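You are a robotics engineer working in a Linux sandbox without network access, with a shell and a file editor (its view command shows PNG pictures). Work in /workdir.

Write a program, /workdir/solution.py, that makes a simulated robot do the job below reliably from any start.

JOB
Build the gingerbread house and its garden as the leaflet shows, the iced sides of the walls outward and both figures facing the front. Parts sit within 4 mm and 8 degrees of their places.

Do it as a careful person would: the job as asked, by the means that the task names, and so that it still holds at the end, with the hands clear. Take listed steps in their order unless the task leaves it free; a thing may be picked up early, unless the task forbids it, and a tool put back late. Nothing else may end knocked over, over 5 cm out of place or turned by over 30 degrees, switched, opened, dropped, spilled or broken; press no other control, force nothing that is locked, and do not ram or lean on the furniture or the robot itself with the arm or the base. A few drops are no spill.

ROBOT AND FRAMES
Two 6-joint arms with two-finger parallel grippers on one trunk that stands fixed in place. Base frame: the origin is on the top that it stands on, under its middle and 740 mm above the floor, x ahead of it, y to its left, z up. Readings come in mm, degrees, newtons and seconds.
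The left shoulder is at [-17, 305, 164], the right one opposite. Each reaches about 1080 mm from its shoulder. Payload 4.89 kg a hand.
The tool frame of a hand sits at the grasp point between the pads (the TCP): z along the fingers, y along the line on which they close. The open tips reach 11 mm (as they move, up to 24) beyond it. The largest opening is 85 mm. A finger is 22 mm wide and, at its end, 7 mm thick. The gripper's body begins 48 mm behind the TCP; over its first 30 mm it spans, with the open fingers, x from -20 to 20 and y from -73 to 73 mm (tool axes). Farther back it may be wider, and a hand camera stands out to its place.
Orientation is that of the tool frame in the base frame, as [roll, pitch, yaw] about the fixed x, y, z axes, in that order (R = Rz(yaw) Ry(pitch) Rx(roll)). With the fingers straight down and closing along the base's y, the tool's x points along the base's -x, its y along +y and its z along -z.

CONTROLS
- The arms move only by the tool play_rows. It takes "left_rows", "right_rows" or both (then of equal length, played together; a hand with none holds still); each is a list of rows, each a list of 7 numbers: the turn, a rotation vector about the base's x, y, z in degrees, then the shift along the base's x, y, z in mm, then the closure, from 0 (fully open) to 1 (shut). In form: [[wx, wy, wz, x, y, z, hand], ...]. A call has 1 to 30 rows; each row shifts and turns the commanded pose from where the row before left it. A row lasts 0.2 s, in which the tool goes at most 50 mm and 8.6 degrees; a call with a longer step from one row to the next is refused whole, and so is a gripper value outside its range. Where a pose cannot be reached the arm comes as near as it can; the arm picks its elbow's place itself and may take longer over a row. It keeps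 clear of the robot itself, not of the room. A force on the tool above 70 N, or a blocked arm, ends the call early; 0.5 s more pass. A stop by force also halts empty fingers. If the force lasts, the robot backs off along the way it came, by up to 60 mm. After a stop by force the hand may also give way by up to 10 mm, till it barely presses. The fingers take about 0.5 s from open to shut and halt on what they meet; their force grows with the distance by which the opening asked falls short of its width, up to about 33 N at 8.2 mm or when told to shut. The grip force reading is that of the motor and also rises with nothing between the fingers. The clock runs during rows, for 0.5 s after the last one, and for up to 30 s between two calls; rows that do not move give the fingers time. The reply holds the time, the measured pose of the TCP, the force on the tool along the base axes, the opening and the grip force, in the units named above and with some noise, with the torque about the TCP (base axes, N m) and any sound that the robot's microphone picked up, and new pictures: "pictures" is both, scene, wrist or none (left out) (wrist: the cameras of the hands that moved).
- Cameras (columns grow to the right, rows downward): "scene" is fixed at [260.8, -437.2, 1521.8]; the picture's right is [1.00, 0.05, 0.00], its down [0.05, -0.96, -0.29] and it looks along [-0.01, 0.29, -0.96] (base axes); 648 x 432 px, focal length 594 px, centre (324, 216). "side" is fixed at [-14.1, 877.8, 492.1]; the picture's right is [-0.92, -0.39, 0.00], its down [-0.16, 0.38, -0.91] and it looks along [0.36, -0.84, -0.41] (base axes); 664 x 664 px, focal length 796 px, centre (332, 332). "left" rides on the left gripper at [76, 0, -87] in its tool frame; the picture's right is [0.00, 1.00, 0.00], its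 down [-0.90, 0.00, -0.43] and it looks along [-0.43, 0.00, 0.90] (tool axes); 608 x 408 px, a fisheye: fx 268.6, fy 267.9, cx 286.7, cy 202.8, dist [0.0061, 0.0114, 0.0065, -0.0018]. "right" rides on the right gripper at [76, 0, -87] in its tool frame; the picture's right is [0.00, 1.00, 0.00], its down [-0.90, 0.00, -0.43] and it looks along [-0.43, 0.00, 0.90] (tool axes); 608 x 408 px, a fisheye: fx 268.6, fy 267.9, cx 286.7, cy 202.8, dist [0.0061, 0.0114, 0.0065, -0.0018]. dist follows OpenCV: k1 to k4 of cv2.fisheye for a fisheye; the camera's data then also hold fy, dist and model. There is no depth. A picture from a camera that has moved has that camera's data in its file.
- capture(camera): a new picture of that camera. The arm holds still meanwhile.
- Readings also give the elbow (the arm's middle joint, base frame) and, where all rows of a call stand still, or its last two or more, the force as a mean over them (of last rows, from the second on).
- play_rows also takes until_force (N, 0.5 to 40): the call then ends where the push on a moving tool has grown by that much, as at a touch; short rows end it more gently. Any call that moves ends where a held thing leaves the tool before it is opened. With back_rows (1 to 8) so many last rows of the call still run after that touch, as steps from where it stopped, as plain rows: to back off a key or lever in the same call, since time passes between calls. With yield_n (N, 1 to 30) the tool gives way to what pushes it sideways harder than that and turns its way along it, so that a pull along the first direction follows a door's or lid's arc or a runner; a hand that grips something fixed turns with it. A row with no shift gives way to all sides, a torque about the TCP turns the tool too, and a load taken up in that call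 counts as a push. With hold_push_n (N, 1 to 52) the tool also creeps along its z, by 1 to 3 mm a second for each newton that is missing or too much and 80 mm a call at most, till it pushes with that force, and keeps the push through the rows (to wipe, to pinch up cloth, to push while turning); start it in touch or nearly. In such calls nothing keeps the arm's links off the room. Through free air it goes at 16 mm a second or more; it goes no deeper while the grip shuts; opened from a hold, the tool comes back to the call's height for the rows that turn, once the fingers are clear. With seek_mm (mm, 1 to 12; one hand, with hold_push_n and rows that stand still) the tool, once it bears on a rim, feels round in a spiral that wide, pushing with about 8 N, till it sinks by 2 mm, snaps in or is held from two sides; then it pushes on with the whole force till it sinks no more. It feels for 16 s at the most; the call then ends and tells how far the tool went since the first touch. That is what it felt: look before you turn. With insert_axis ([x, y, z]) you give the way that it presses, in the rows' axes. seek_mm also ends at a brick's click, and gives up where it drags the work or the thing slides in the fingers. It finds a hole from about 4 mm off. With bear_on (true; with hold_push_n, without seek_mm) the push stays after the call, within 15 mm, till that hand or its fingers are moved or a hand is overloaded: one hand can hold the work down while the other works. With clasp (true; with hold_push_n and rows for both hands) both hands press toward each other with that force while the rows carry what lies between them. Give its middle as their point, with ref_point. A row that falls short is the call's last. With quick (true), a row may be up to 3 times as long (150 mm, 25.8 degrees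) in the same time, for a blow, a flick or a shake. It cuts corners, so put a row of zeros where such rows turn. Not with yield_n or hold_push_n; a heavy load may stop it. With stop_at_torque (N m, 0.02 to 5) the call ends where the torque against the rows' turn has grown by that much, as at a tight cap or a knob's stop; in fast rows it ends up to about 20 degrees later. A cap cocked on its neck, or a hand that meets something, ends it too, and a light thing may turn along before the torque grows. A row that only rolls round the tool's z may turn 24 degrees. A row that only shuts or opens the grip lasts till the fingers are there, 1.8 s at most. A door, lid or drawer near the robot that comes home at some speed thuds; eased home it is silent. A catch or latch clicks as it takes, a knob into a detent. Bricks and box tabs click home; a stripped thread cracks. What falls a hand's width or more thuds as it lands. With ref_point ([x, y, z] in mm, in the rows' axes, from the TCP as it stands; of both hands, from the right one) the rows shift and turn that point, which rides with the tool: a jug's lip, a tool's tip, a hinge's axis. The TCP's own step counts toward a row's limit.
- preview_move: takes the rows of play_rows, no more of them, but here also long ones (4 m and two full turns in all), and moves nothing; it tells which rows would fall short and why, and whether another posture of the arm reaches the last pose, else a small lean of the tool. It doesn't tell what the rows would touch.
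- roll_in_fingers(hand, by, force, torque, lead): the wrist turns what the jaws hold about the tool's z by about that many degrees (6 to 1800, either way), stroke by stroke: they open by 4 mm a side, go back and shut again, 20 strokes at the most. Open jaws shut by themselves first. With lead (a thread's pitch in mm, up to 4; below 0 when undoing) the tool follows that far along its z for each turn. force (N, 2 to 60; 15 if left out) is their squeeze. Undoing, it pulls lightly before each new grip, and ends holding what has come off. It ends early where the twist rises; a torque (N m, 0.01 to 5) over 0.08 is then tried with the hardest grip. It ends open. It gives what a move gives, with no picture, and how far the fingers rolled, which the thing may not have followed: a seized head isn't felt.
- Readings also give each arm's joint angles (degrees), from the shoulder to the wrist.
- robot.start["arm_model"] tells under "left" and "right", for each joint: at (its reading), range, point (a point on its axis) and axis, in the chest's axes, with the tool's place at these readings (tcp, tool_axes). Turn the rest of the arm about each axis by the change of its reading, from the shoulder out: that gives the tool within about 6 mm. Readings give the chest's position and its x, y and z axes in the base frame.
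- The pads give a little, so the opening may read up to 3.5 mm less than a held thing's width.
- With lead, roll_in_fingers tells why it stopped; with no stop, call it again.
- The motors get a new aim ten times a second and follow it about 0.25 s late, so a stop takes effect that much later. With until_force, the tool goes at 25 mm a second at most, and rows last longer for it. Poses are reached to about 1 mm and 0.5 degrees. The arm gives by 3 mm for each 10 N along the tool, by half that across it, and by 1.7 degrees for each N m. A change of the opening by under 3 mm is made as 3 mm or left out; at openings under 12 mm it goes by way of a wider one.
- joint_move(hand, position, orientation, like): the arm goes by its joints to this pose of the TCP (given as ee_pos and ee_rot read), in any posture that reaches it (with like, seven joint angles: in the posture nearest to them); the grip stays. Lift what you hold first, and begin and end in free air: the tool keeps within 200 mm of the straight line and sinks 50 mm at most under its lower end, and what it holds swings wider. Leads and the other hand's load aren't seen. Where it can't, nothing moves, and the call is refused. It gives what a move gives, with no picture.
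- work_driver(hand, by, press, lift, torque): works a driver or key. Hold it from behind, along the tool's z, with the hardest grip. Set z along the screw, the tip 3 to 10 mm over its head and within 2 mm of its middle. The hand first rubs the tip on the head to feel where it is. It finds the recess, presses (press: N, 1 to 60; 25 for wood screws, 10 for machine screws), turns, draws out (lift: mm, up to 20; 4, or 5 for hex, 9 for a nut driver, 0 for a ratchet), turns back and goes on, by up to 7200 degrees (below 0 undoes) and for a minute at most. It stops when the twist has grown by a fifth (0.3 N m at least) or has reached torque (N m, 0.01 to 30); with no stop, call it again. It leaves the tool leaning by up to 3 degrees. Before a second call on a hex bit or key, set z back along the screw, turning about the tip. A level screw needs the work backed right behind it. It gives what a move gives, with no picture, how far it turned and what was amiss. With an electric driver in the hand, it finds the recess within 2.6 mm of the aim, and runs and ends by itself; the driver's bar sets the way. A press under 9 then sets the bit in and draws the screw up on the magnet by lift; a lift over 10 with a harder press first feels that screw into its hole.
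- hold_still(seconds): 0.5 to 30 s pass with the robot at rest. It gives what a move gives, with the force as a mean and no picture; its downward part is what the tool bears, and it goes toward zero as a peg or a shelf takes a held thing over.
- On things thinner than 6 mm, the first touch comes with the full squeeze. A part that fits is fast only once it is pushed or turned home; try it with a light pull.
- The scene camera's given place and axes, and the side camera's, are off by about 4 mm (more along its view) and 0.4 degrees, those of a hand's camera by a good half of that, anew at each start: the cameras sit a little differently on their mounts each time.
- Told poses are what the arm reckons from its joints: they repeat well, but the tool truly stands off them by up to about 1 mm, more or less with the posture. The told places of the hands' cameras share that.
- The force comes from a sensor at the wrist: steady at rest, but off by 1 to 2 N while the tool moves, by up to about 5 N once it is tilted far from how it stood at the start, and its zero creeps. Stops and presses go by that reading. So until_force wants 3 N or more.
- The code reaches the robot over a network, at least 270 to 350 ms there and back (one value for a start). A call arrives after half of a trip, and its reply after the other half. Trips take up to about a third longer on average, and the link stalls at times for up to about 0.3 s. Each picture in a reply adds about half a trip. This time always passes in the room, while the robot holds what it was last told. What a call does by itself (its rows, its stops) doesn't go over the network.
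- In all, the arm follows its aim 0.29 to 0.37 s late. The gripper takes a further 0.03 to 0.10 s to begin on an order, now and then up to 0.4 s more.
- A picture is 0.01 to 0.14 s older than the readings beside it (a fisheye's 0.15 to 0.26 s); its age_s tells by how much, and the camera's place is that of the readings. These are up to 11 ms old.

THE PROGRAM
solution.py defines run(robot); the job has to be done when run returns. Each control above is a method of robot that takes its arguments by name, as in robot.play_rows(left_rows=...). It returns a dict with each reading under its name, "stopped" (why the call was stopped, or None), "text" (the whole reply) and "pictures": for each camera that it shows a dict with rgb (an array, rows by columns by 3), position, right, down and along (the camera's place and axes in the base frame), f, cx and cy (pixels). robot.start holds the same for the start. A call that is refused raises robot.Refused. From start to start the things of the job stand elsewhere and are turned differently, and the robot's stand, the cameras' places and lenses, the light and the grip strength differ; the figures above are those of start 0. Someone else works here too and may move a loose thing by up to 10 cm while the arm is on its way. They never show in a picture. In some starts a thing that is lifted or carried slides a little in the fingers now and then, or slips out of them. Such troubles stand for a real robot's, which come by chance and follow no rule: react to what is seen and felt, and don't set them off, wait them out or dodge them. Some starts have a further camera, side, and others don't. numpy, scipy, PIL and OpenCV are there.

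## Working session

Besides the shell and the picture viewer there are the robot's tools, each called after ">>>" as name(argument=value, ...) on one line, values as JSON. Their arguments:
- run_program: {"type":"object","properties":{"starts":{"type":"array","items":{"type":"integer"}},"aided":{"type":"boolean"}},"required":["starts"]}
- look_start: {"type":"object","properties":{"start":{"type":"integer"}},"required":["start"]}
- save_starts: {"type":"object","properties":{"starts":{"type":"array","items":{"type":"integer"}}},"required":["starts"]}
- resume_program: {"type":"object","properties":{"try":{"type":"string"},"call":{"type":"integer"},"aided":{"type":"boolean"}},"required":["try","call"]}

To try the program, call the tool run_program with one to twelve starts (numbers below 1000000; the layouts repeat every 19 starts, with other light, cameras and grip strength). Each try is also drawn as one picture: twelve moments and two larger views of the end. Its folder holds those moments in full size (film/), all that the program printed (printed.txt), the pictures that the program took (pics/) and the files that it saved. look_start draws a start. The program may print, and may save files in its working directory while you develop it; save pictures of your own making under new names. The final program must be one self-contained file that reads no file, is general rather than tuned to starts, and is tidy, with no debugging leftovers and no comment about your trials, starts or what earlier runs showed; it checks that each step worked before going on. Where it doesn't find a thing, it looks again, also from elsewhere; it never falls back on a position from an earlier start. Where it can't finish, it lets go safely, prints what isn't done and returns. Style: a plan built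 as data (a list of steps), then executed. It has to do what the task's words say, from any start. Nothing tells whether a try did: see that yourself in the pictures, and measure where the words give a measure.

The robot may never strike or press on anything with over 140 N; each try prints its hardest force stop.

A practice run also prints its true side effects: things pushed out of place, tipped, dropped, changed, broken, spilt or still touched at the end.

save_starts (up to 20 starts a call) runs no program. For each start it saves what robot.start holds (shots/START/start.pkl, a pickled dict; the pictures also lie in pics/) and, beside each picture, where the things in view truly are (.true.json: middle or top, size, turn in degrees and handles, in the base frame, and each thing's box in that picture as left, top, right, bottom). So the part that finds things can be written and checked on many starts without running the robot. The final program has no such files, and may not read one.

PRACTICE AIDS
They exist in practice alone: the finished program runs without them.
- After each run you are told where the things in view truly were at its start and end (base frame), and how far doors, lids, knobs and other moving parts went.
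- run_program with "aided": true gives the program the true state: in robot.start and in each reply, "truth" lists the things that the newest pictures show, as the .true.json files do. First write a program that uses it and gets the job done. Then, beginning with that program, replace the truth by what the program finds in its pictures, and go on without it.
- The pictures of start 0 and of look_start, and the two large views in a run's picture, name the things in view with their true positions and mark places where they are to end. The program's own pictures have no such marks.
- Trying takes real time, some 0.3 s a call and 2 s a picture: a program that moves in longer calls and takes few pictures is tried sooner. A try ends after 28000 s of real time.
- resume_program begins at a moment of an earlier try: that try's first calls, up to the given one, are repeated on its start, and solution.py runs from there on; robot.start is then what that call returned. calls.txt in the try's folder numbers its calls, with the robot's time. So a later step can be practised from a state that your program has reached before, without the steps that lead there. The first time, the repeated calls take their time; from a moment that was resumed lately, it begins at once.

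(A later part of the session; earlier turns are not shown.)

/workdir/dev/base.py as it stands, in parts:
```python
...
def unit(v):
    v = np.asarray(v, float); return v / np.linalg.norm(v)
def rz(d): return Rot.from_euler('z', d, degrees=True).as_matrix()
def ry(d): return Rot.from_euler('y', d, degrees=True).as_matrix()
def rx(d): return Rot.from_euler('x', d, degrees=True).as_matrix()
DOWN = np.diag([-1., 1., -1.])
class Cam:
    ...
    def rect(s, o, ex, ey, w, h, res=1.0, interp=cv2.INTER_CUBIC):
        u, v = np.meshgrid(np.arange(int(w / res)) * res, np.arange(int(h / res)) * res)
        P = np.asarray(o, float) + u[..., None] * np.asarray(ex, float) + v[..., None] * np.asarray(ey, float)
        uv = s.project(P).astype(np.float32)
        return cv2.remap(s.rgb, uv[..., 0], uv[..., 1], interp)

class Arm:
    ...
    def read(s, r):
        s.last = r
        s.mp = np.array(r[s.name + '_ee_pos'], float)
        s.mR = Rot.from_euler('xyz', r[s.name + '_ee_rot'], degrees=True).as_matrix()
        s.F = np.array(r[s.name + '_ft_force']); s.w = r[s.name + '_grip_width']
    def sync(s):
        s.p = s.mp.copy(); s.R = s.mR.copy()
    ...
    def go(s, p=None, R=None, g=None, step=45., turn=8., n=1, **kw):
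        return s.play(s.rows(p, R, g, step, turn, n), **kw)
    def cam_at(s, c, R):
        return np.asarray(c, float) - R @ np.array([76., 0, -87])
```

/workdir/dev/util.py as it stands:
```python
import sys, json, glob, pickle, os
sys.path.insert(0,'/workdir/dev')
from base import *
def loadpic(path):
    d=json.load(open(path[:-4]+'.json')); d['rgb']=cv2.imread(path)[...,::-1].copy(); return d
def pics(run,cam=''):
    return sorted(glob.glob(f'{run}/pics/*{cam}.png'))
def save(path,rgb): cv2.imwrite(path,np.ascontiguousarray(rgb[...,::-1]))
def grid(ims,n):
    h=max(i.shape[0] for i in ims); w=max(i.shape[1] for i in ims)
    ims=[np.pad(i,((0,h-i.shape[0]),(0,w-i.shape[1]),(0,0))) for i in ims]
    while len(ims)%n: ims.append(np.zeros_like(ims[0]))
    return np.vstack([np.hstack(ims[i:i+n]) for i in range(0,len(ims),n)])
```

View /workdir/tmp/leaf0.png

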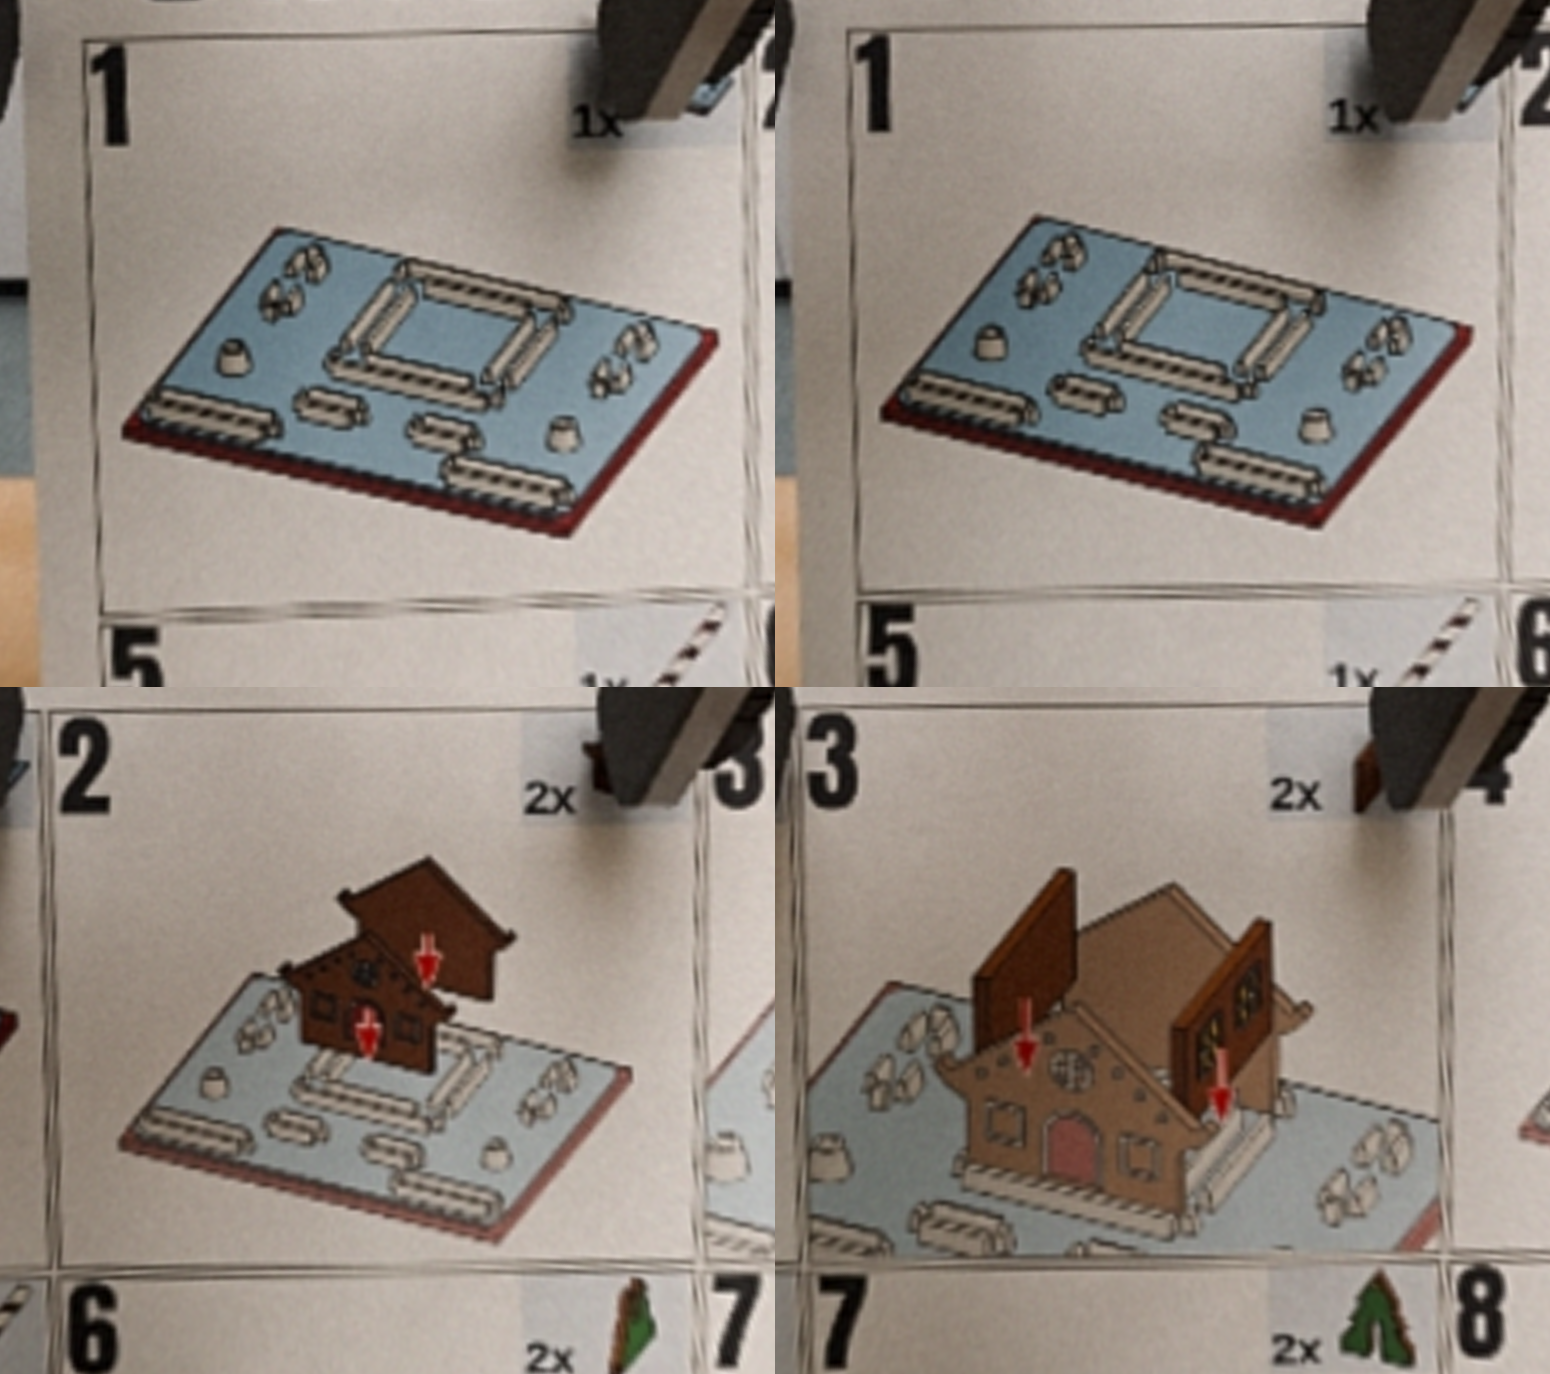

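View /workdir/tmp/leaf1.png

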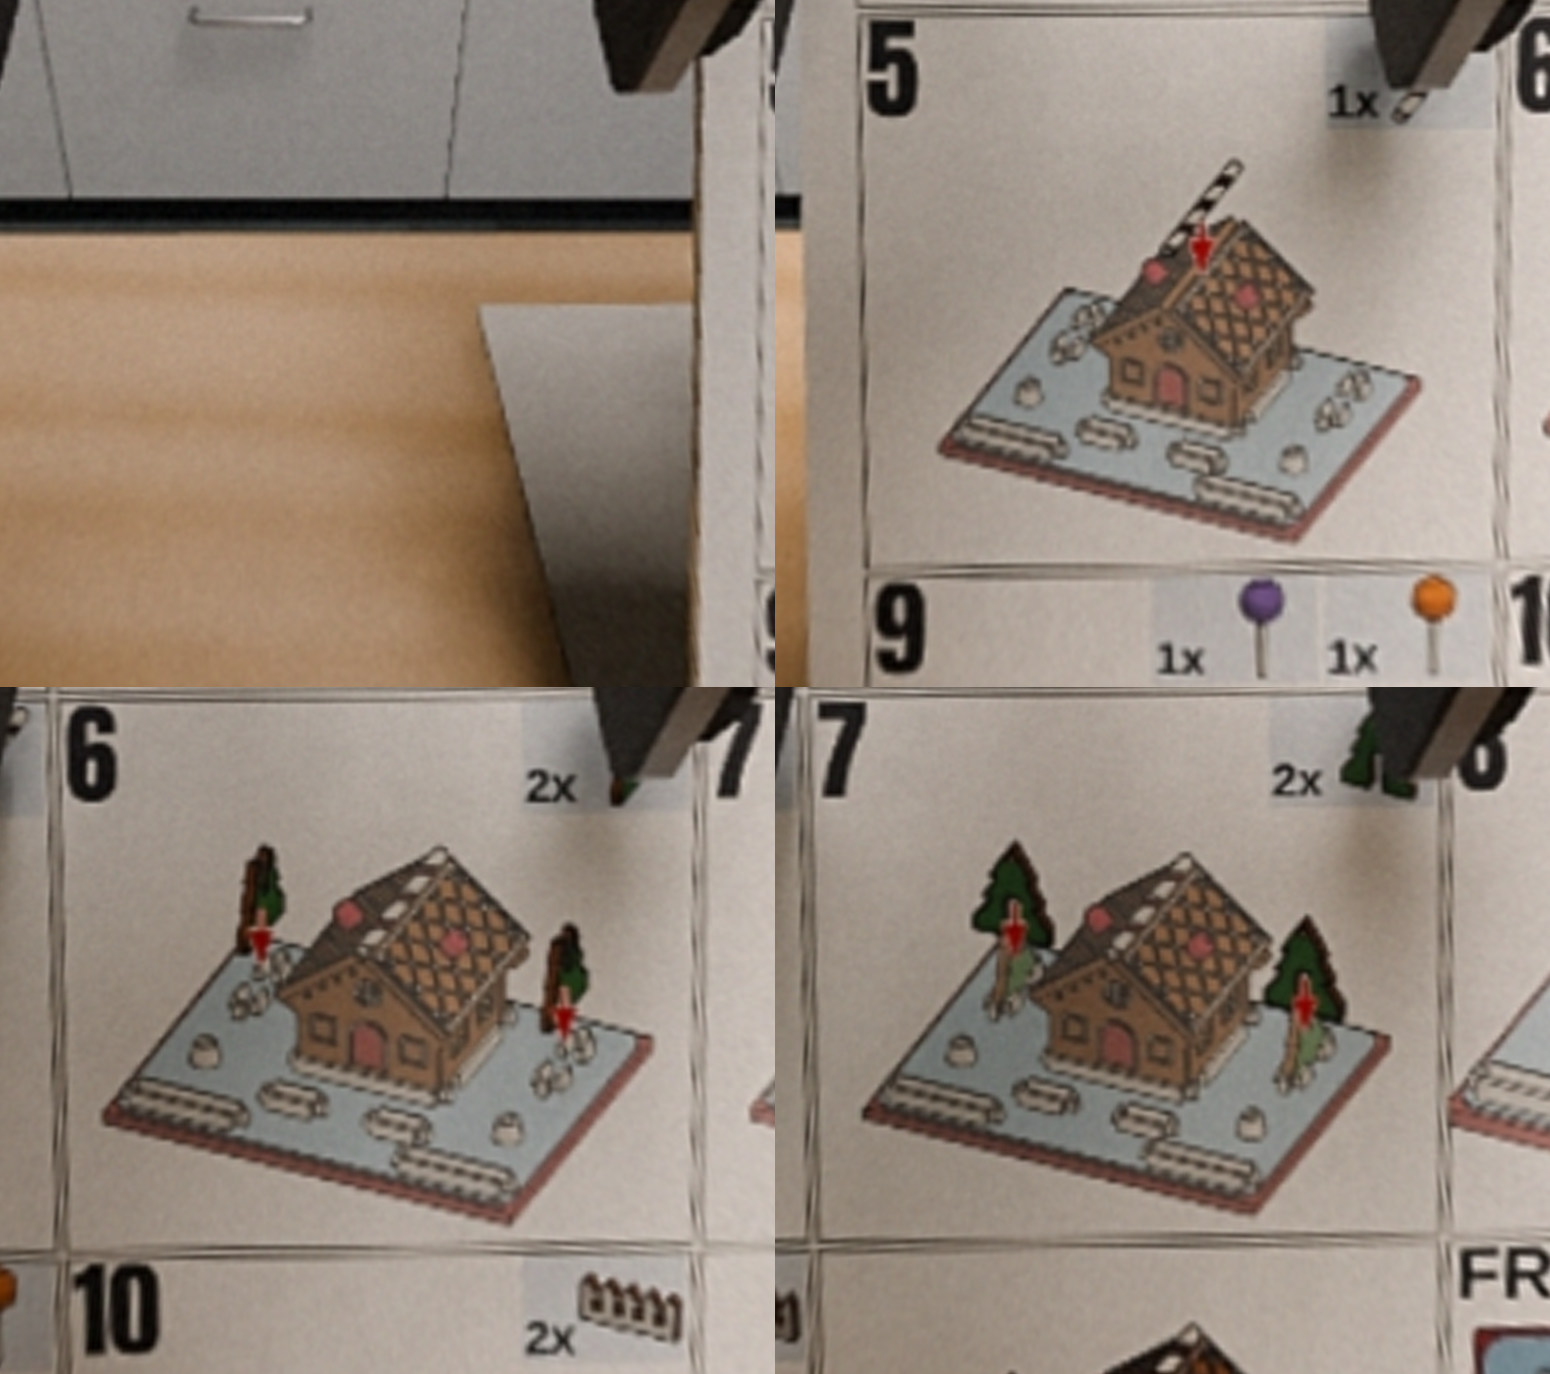

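View /workdir/tmp/leaf2.png

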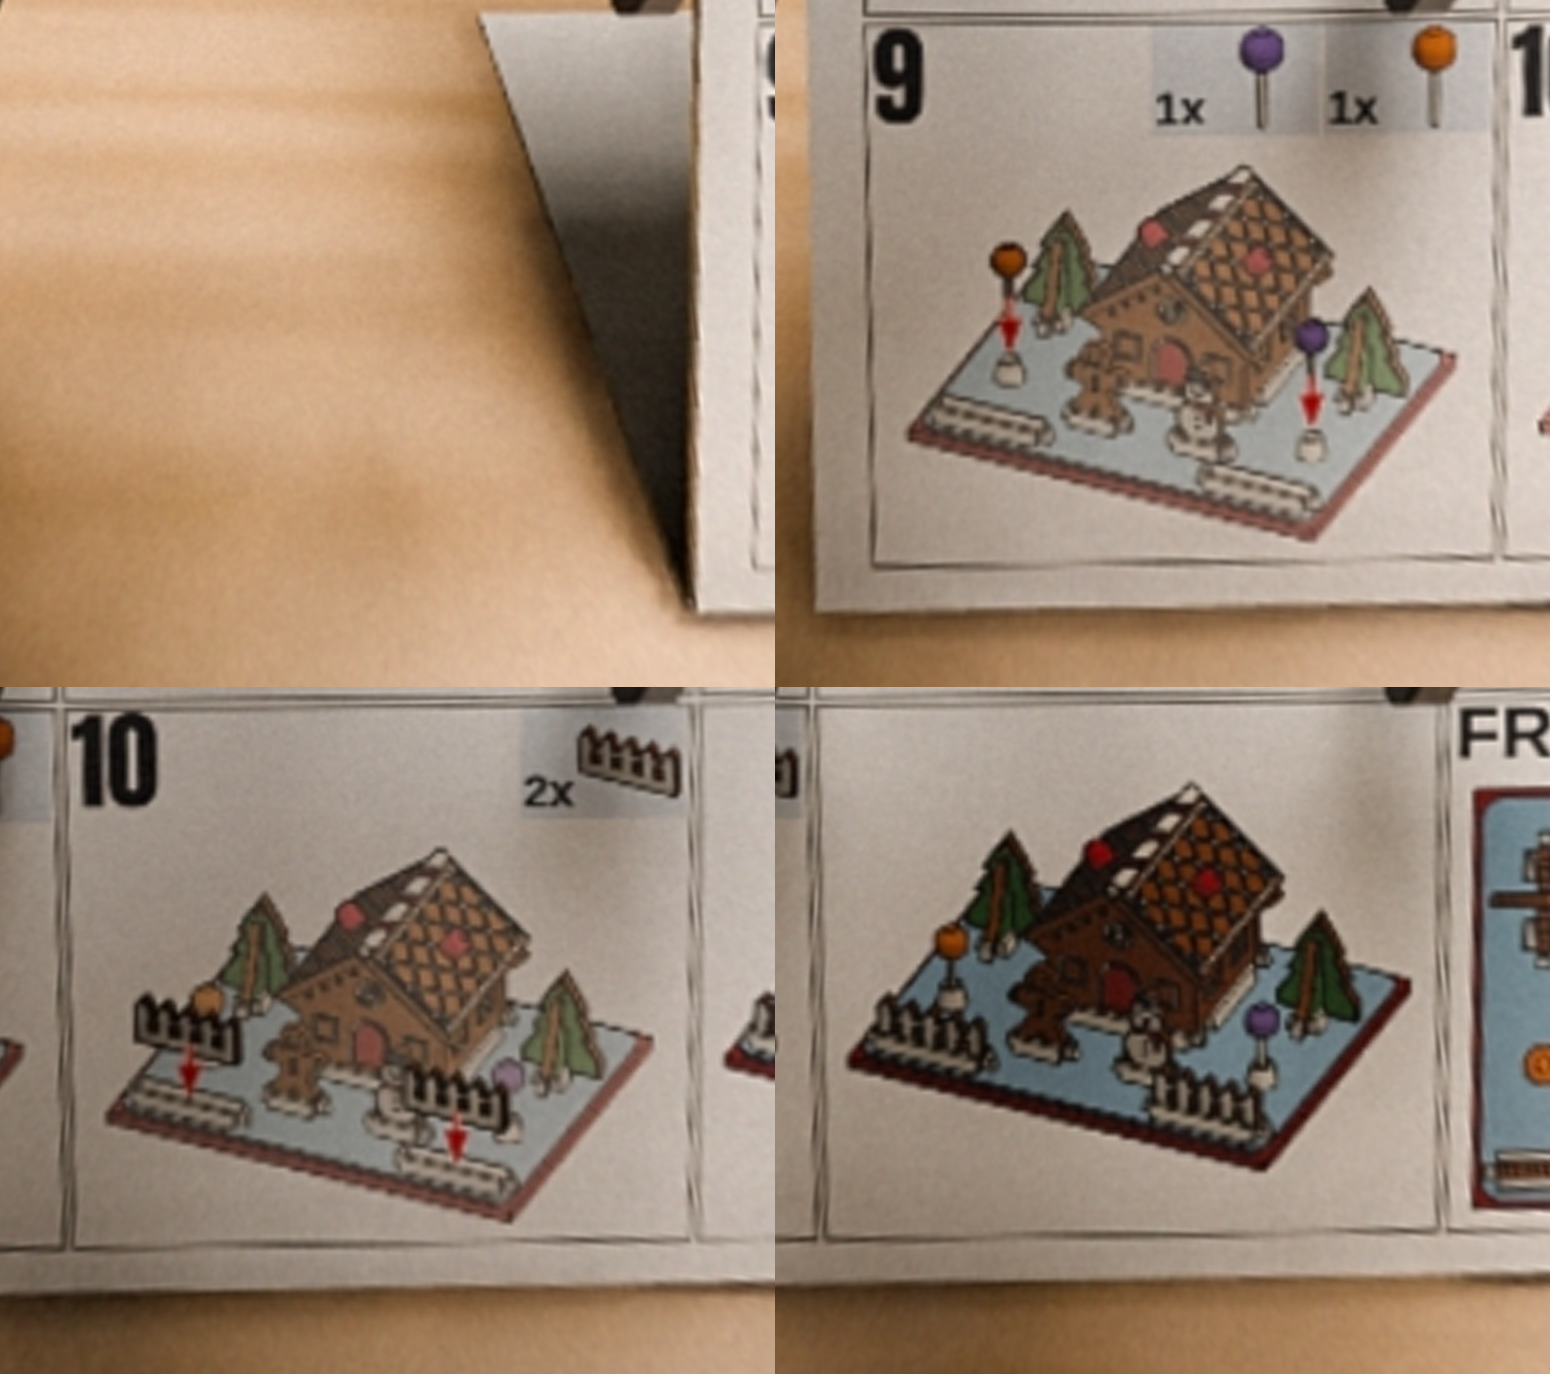

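```bash
cd /workdir; python3 -c "
import sys; sys.path.insert(0,'dev')
from util import *
P=pics('runs/002_start2','left')[1:]
up = unit([160, 0, 262]); o = np.array([444., 327, 0])
out=[]
for k,vv,u in ((3,225,470),(4,135,470),(11,48,470),(4,135+45,470)):
    c=Cam(loadpic(P[k]))
    out.append(c.rect(o+up*(vv+55)+np.array([0,-(u-62),0]),[0,-1,0],-up,124,110,0.16))
save('tmp/a.png',grid(out,2))
save('tmp/b.png',grid([cv2.resize(loadpic(p)['rgb'],None,fx=1.5,fy=1.5,interpolation=cv2.INTER_CUBIC) for p in P[12:18]],2))
"
```

```text
(no output)
```

View /workdir/tmp/a.png

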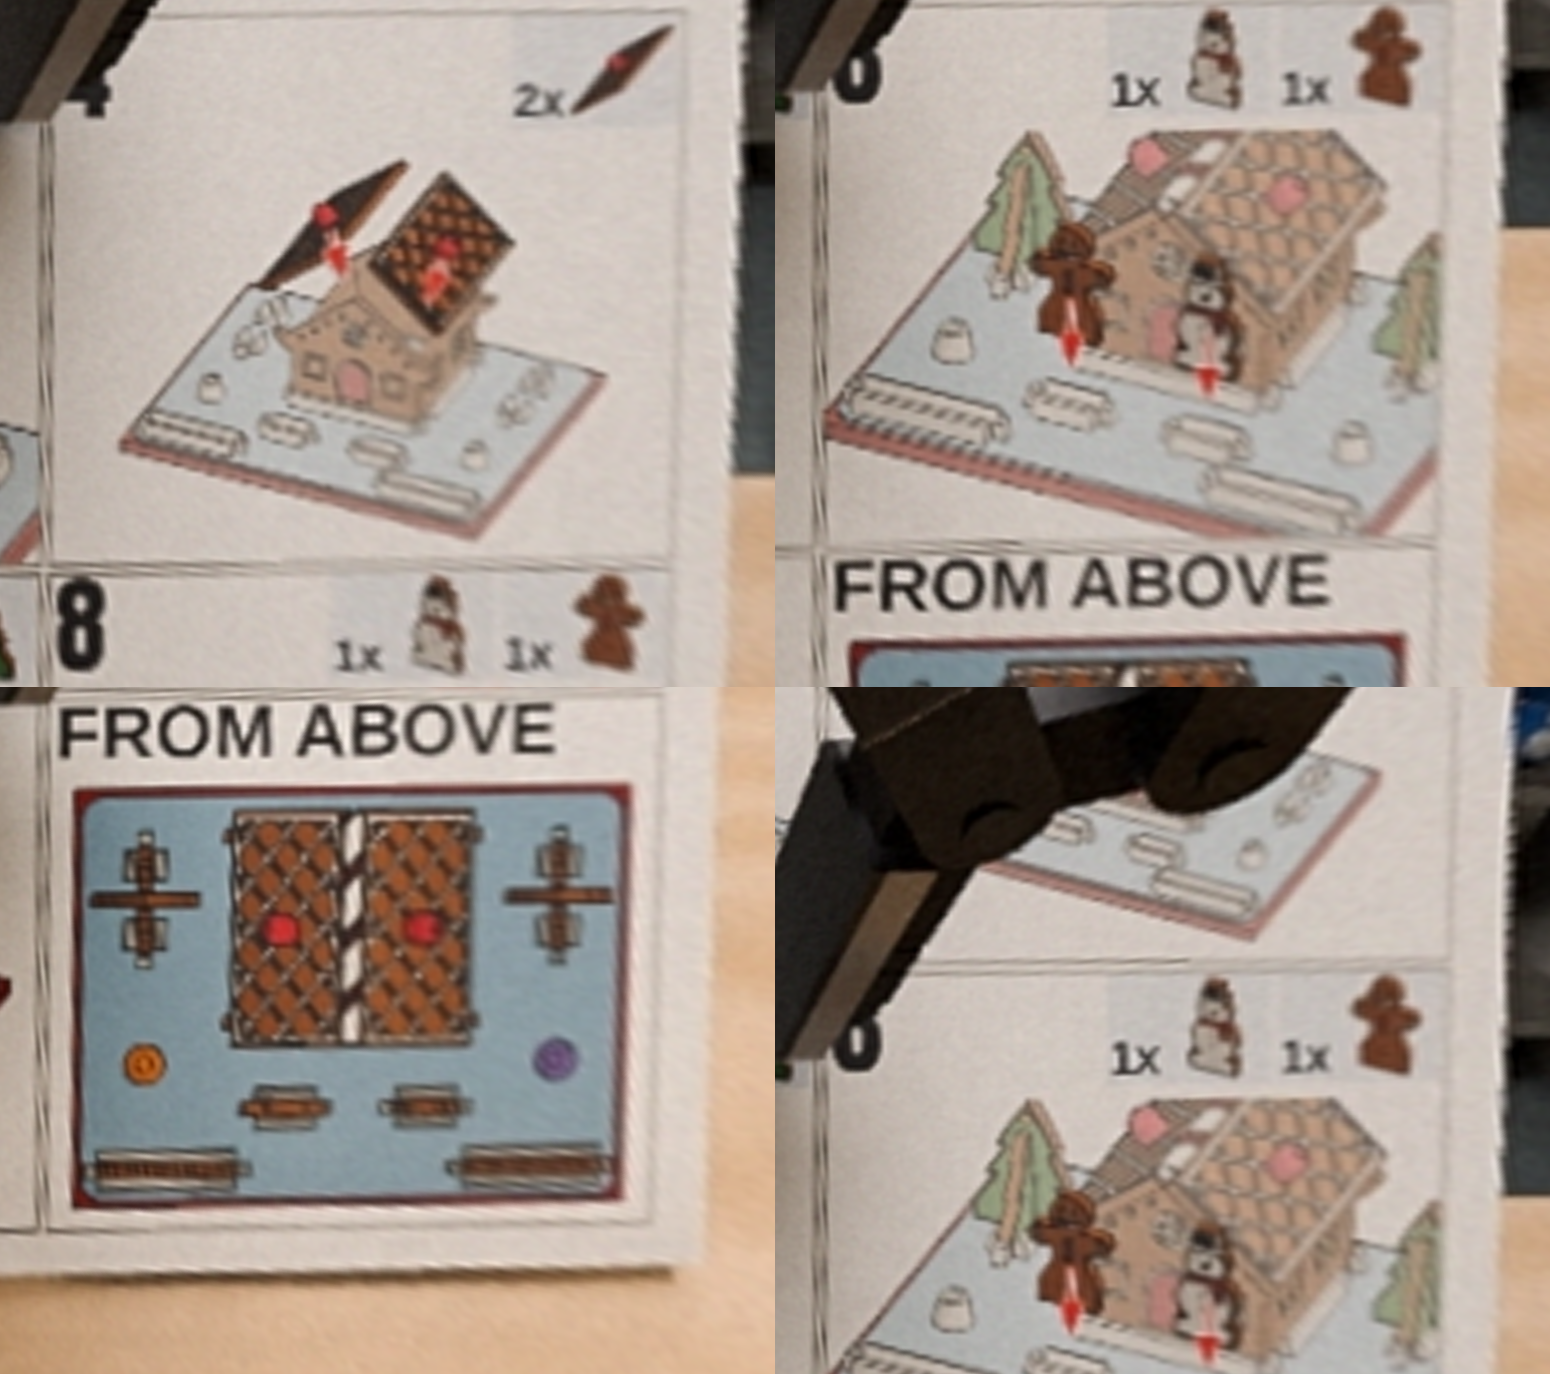

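View /workdir/tmp/b.png

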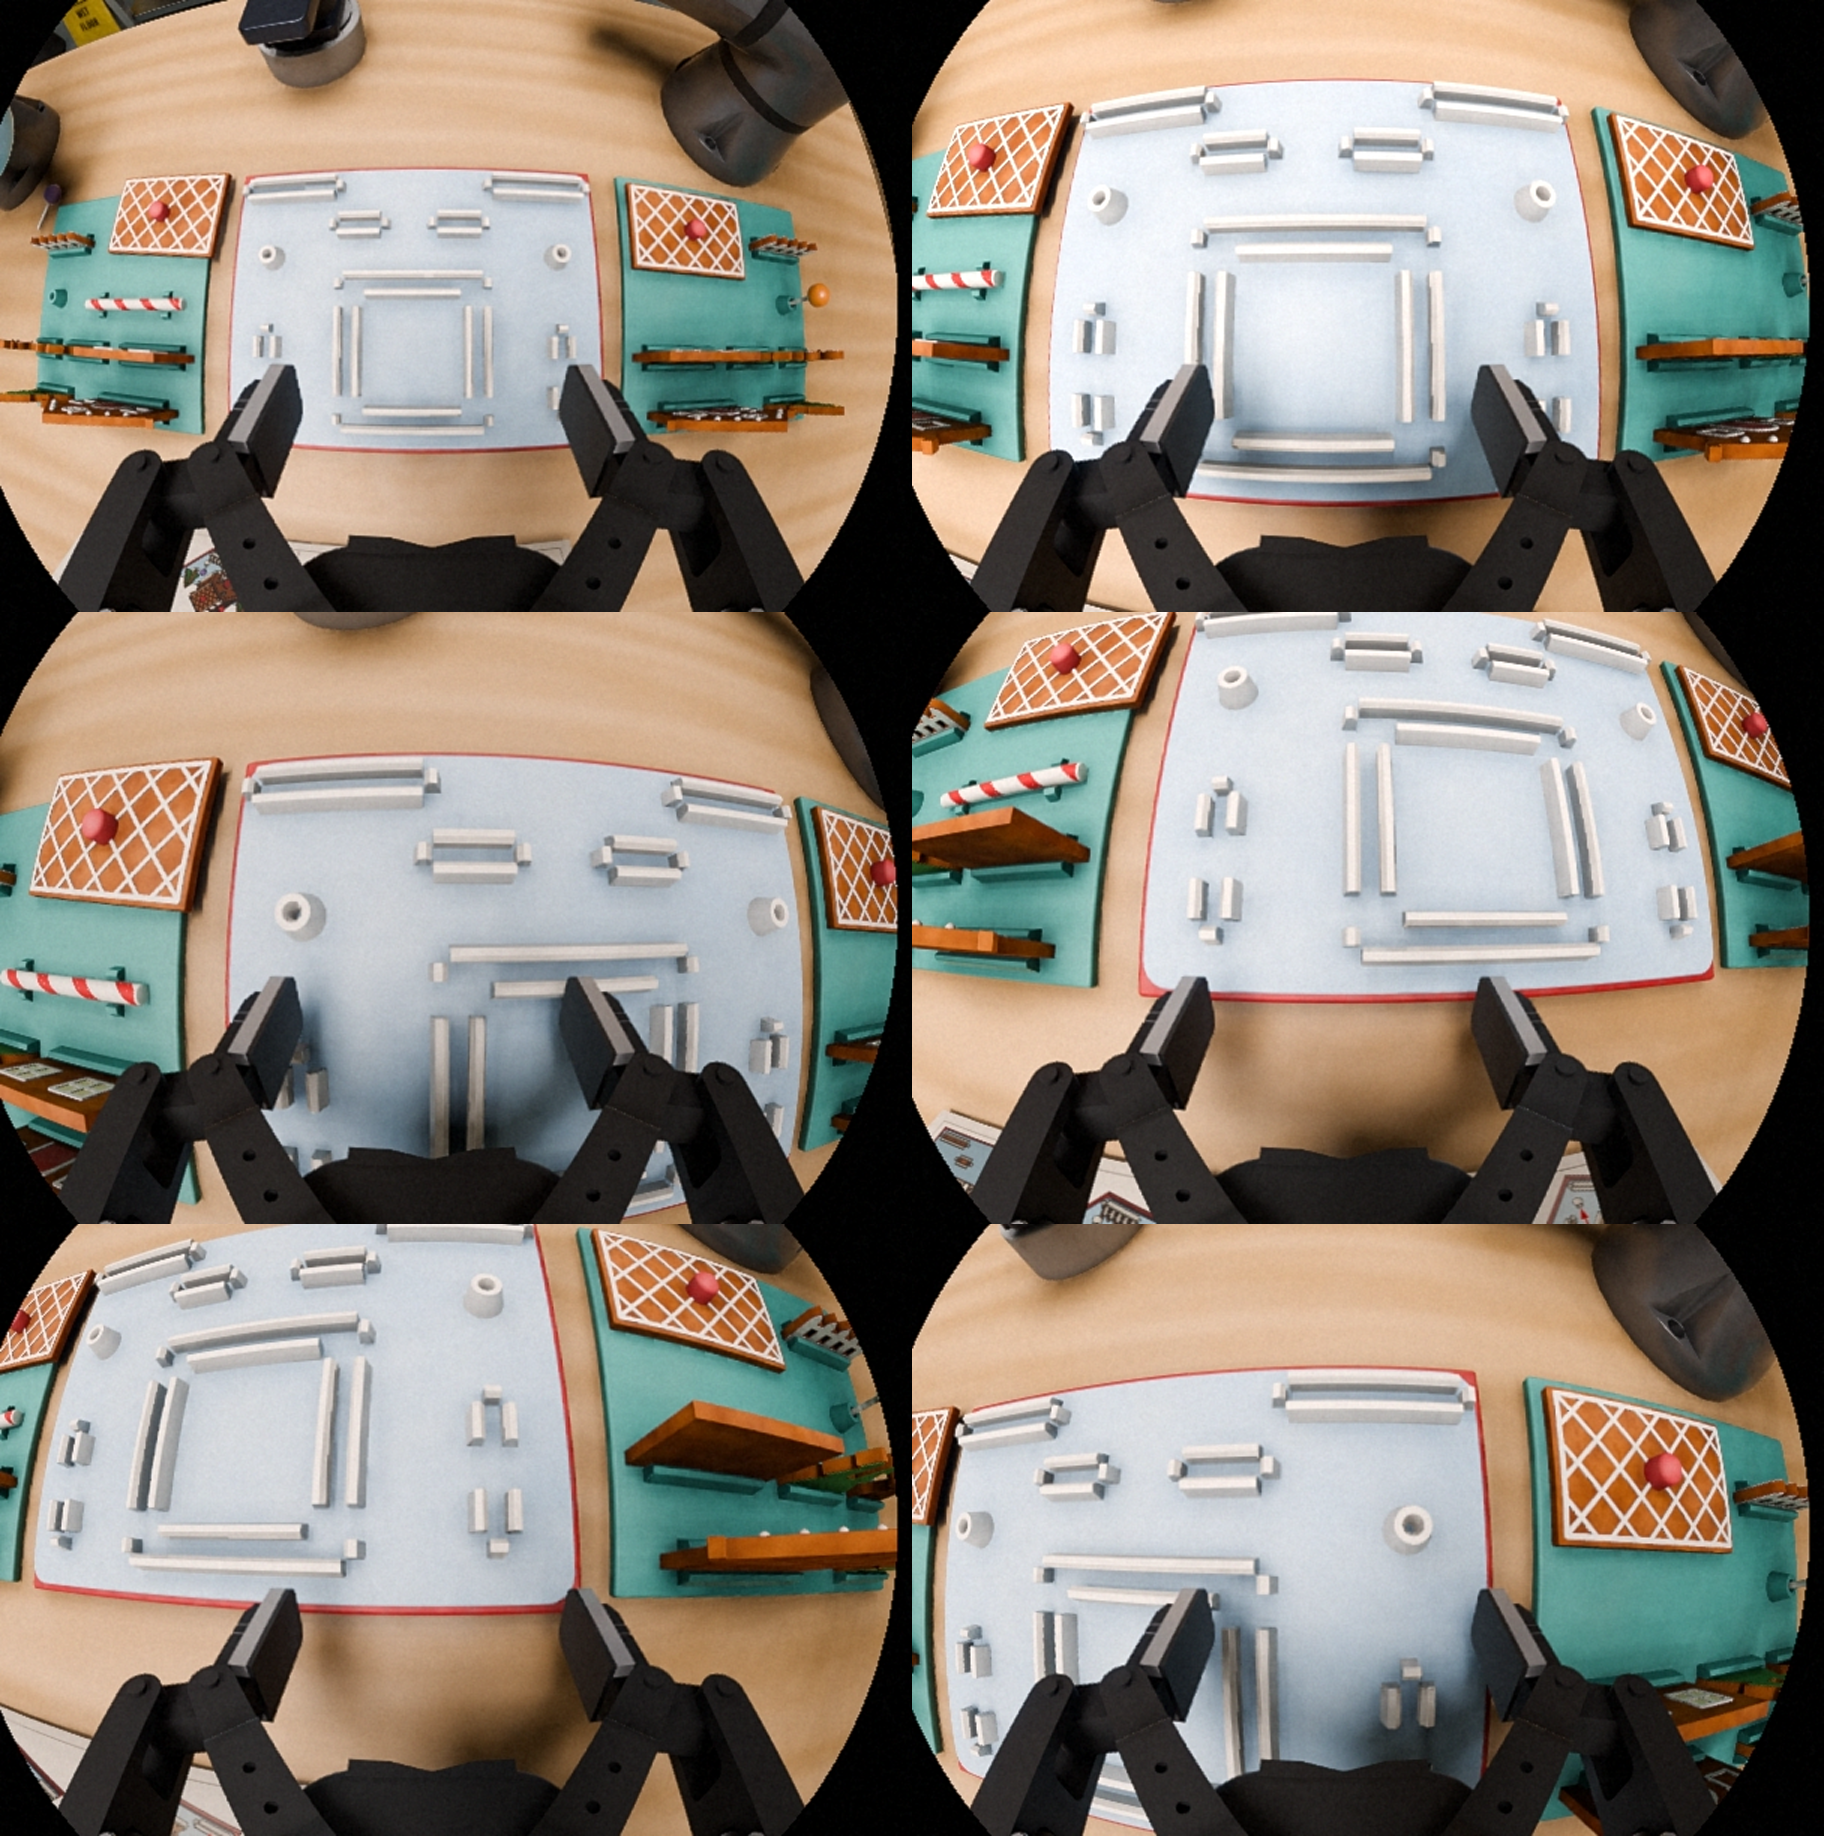

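```bash
cd /workdir; cat > dev/calib0.py <<'EOF'
from util import *
from scipy.optimize import least_squares
P=pics('runs/002_start2','left')[13:19]
cams=[Cam(loadpic(p)) for p in P]
# top views at a given height, board frame (X right, Y back)
def top(c,z,x0,x1,y0,y1,res):
    return c.rect(np.array([255+y1,100-x0,z]),[0,-1,0],[-1,0,0],x1-x0,y1-y0,res)
def ticks(im,x0,y1,res,step=10):
    im=im.copy();h,w=im.shape[:2]
    for x in range(int(np.ceil(x0/step))*step,int(x0+w*res),step):
        u=int((x-x0)/res); cv2.line(im,(u,0),(u,10),(0,0,0),1); cv2.putText(im,str(x),(u-10,22),0,0.35,(0,0,0),1)
        for y in range(int(np.floor(y1/step))*step,int(y1-h*res),-step): cv2.circle(im,(u,int((y1-y)/res)),1,(255,0,255),-1)
    for y in range(int(np.floor(y1/step))*step,int(y1-h*res),-step):
        v=int((y1-y)/res); cv2.putText(im,str(y),(2,v+4),0,0.35,(0,0,0),1)
    return im
if __name__=='__main__':
    z=22
    a=ticks(top(cams[2],z,-10,155,-120,10,0.18),-10,10,0.18)
    b=ticks(top(cams[3],z,-10,155,-15,115,0.18),-10,115,0.18)
    c=ticks(top(cams[5],z,-155,10,-120,10,0.18),-155,10,0.18)
    d=ticks(top(cams[4],z,-155,10,-15,115,0.18),-155,115,0.18)
    save('tmp/a.png',grid([d,b,c,a],2))
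EOF
python3 dev/calib0.py
```

```text
(no output)
```

View /workdir/tmp/a.png

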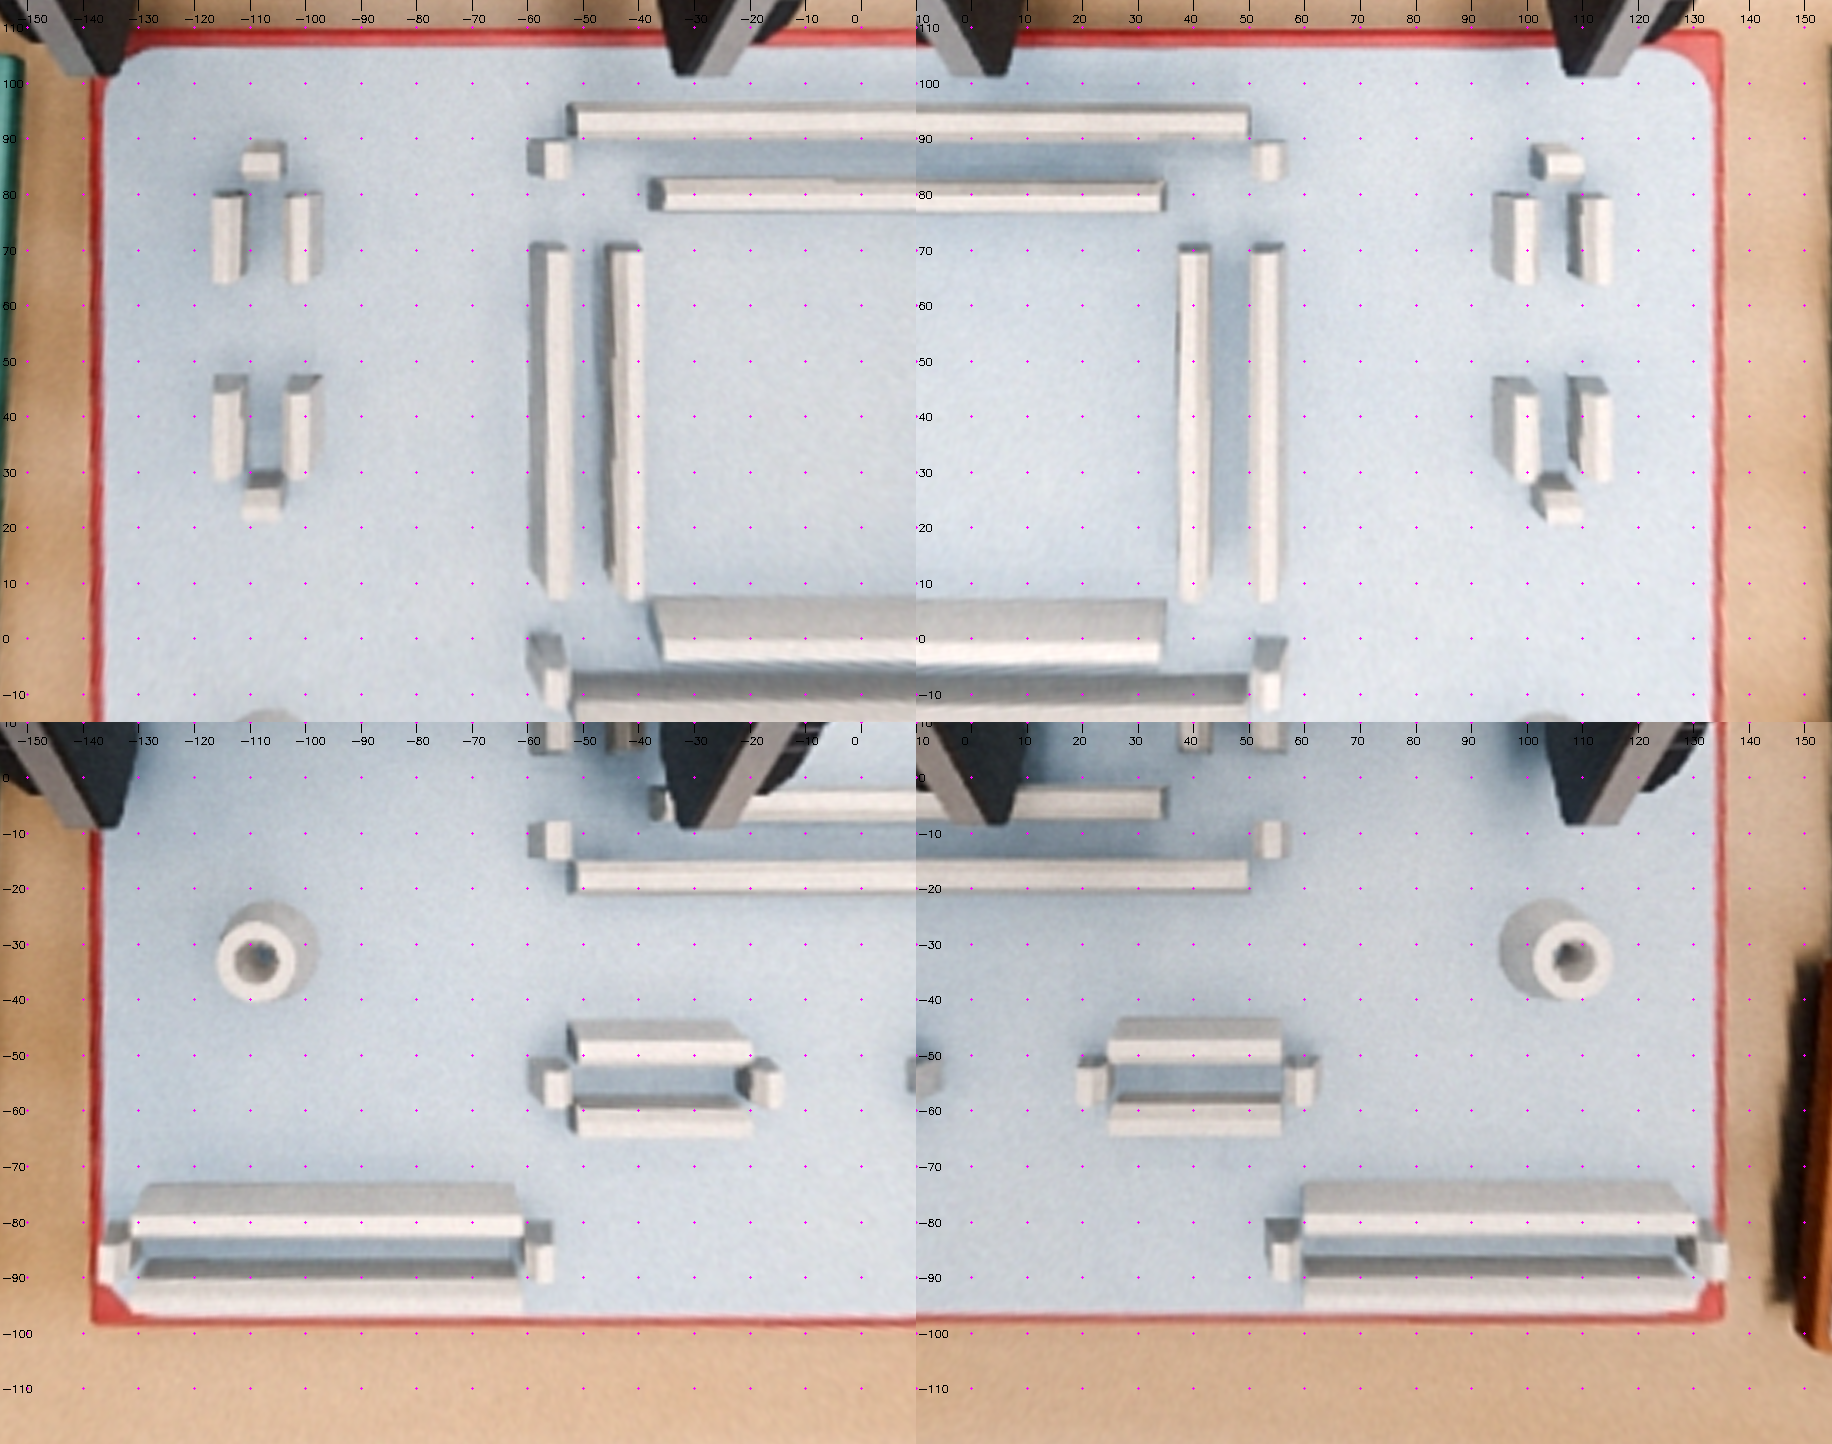

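```bash
cd /workdir; cat > dev/kin0.py <<'EOF'
MIR = np.diag([1., -1., 1.])
def fk(hand, q):
    R1 = rz(-q[0]); a, b = np.radians([q[1], q[1] + q[2]]); c = q[1] + q[2] - q[3]
    W2 = np.array([60, 420, 164.]) + R1 @ np.array([425 * np.sin(a) + 392 * np.sin(b), -134, 425 * np.cos(a) + 392 * np.cos(b)])
    Rc = R1 @ ry(c); R = Rc @ rx(q[4] - 90) @ rz(q[5]) @ DOWN
    p = W2 + 100 * Rc[:, 0] + 242 * R[:, 2]
    return (p, R) if hand == 'left' else (MIR @ p, MIR @ R @ MIR)
def ik(hand, p, R):
    if hand == 'right': p, R = MIR @ p, MIR @ R @ MIR
    w = p - 242 * R[:, 2] - [60, 420, 164.]
    r = np.hypot(w[0], w[1])
    if r < 135: return None
    h = np.degrees(np.arctan2(w[1], w[0]) + np.arcsin(134 / r))
    R1 = rz(h); z = R1.T @ R[:, 2]; w = R1.T @ w
    q5 = np.degrees(np.arccos(-z[1])); c = np.degrees(np.arctan2(-z[0], -z[2]))
    w = w - 100 * ry(c)[:, 0]
    k = (w[0]**2 + w[2]**2 - 425**2 - 392**2) / (2 * 425 * 392)
    if abs(k) > 1: return None
    e = np.arccos(k); a = np.degrees(np.arctan2(w[0], w[2]) - np.arctan2(392 * np.sin(e), 425 + 392 * np.cos(e))); e = np.degrees(e)
    M = (R1 @ ry(c) @ rx(q5 - 90)).T @ R @ DOWN
    return np.array([-h, a, e, a + e - c, q5, np.degrees(np.arctan2(M[1, 0], M[0, 0]))])
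EOF
cat > dev/explore2.py <<'EOF'
def run(robot):
    import json
    L = Arm(robot, 'left'); A = Arm(robot, 'right')
    T = robot.start['truth']
    log = []
    def cap(arm, tag):
        r = robot.capture(camera=arm.name)
        log.append(dict(tag=tag, cam=arm.name, L=[L.mp.tolist(), L.mR.tolist(), L.w], R=[A.mp.tolist(), A.mR.tolist(), A.w]))
    b = [t for t in T if 'board' in t['name']][0]['centre']
    for arm, home in ((L, [400, 560, 330]), (A, [420, -450, 330])):
        for yaw, tilt, h, dx, dy in ((0, 15, 260, -40, 0), (90, 10, 230, 0, -60), (-90, 10, 230, 0, 60), (45 if arm is L else -45, -15, 200, -110, -110 if arm is L else 110), (-140 if arm is L else 140, 0, 220, 60, 50 if arm is L else -50)):
            R = rz(yaw) @ ry(tilt) @ DOWN
            if abs(yaw) > 100: arm.go(arm.p + [0, 0, 60], DOWN); 
            if yaw == -90: arm.go(None, DOWN)
            p = arm.cam_at([b[0] + dx, b[1] + dy, h], R)
            print(ik(arm.name, p, R))
            arm.go(p, R, n=3); arm.sync(); cap(arm, 'board')
            print(arm.last[arm.name + '_joint angles'], fk(arm.name, np.delete(arm.last[arm.name + '_joint angles'], 2))[0] - arm.mp)
        arm.go(arm.p + [0, 0, 150], DOWN); arm.go(home, DOWN); arm.sync()
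    RL = rz(-90) @ ry(-60) @ DOWN
    L.go([340, 130, 240], RL); L.sync()
    for g in (0, 0.5, 0.7, 0.9, 1.0):
        A.go([340, -30, 170], rz(90) @ DOWN if g == 0 else DOWN, g, n=5); print(g, A.w, A.last['right_grasp_force']); cap(L, 'gripper')
        A.go([340, -30, 170], rz(90) @ DOWN if g else DOWN, g, n=5); cap(L, 'gripper'); cap(A, 'gripper')
    for name in ('gable', 'wall', 'pointed', 'forked', 'snowman', 'fence'):
        t = [t for t in T if name in t['name'] and t['centre'][1] < 0][0]
        R = rz(t['yaw'] + 180) @ DOWN
        top = t['foot_top_z'][1]; c = np.array([*t['centre'][:2], top + (-6 if name in ('gable', 'pointed') else 4)])
        A.go([c[0], c[1], 190], R, 0.7); A.go(c + [0, 0, 45], n=3); cap(A, name + ' above')
        A.go(c, step=15); A.go(g=1, n=4); print(name, A.w, A.F, A.last['right_grasp_force']); cap(A, name + ' gripped')
        A.go(c + [0, 0, 30], step=8); A.go([c[0], c[1], 230]); cap(A, name + ' lifted')
        A.go([340, -30, 190 + (top - 8) / 2], DOWN); cap(L, name + ' back')
        A.go(None, rz(45) @ DOWN); cap(L, name + ' slant');  cap(A, name + ' held')
        A.go(None, rz(-90) @ DOWN); A.go(None, rz(-150) @ DOWN); cap(L, name + ' front'); print(A.mp, A.last['right_joint angles'], A.w, A.F)
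        A.go(None, DOWN); A.sync()
        A.go([c[0], c[1], 230], R); A.go(c + [0, 0, 20]); r = A.go(c - [0, 0, 2], step=4, until_force=5); print('put', A.mp - c, A.F)
        A.go(g=0.7, n=4); A.go([c[0], c[1], 190])
    json.dump(log, open('log.json', 'w'))
EOF
cat dev/base.py dev/kin0.py dev/explore2.py > solution.py; python3 -c "
exec(open('solution.py').read())
import pickle
for s in range(0,19,3):
  st=pickle.load(open(f'shots/{s}/start.pkl','rb'))
  for h in ('left','right'):
    q=np.delete(st['arm_model'][h]['at'],2); p,R=fk(h,q); print(h,(p-st[h+'_ee_pos']).round(1),(ik(h,p,R)-q).round(2))
"
```

```text
left [-0.1  0.1 -0. ] [0. 0. 0. 0. 0. 0.]
right [-0.2 -0.1  0. ] [ 0. -0.  0.  0.  0.  0.]
left [-0.1  0.1  0.2] [-0.  0.  0.  0.  0. -0.]
right [ 0.1  0.2 -0.1] [-0. -0.  0.  0.  0. -0.]
left [-0.2  0.  -0.2] [ 0. -0.  0.  0.  0.  0.]
right [ 0.1 -0.2  0.2] [-0. -0.  0.  0.  0.  0.]
left [-0.   0.1  0.2] [ 0.  0. -0.  0.  0.  0.]
right [-0.  -0.2  0.2] [ 0.  0. -0.  0.  0. -0.]
left [-0.1 -0.   0.2] [-0. -0.  0.  0.  0. -0.]
right [-0.1  0.  -0.1] [ 0. -0. -0. -0.  0. -0.]
left [-0.1 -0.   0. ] [ 0.  0.  0.  0.  0. -0.]
right [ 0.2 -0.1  0.2] [-0. -0.  0.  0.  0. -0.]
left [ 0.2 -0.   0. ] [ 0.  0. -0.  0.  0.  0.]
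right [ 0.  -0.1  0. ] [ 0. -0.  0.  0.  0.  0.]
```

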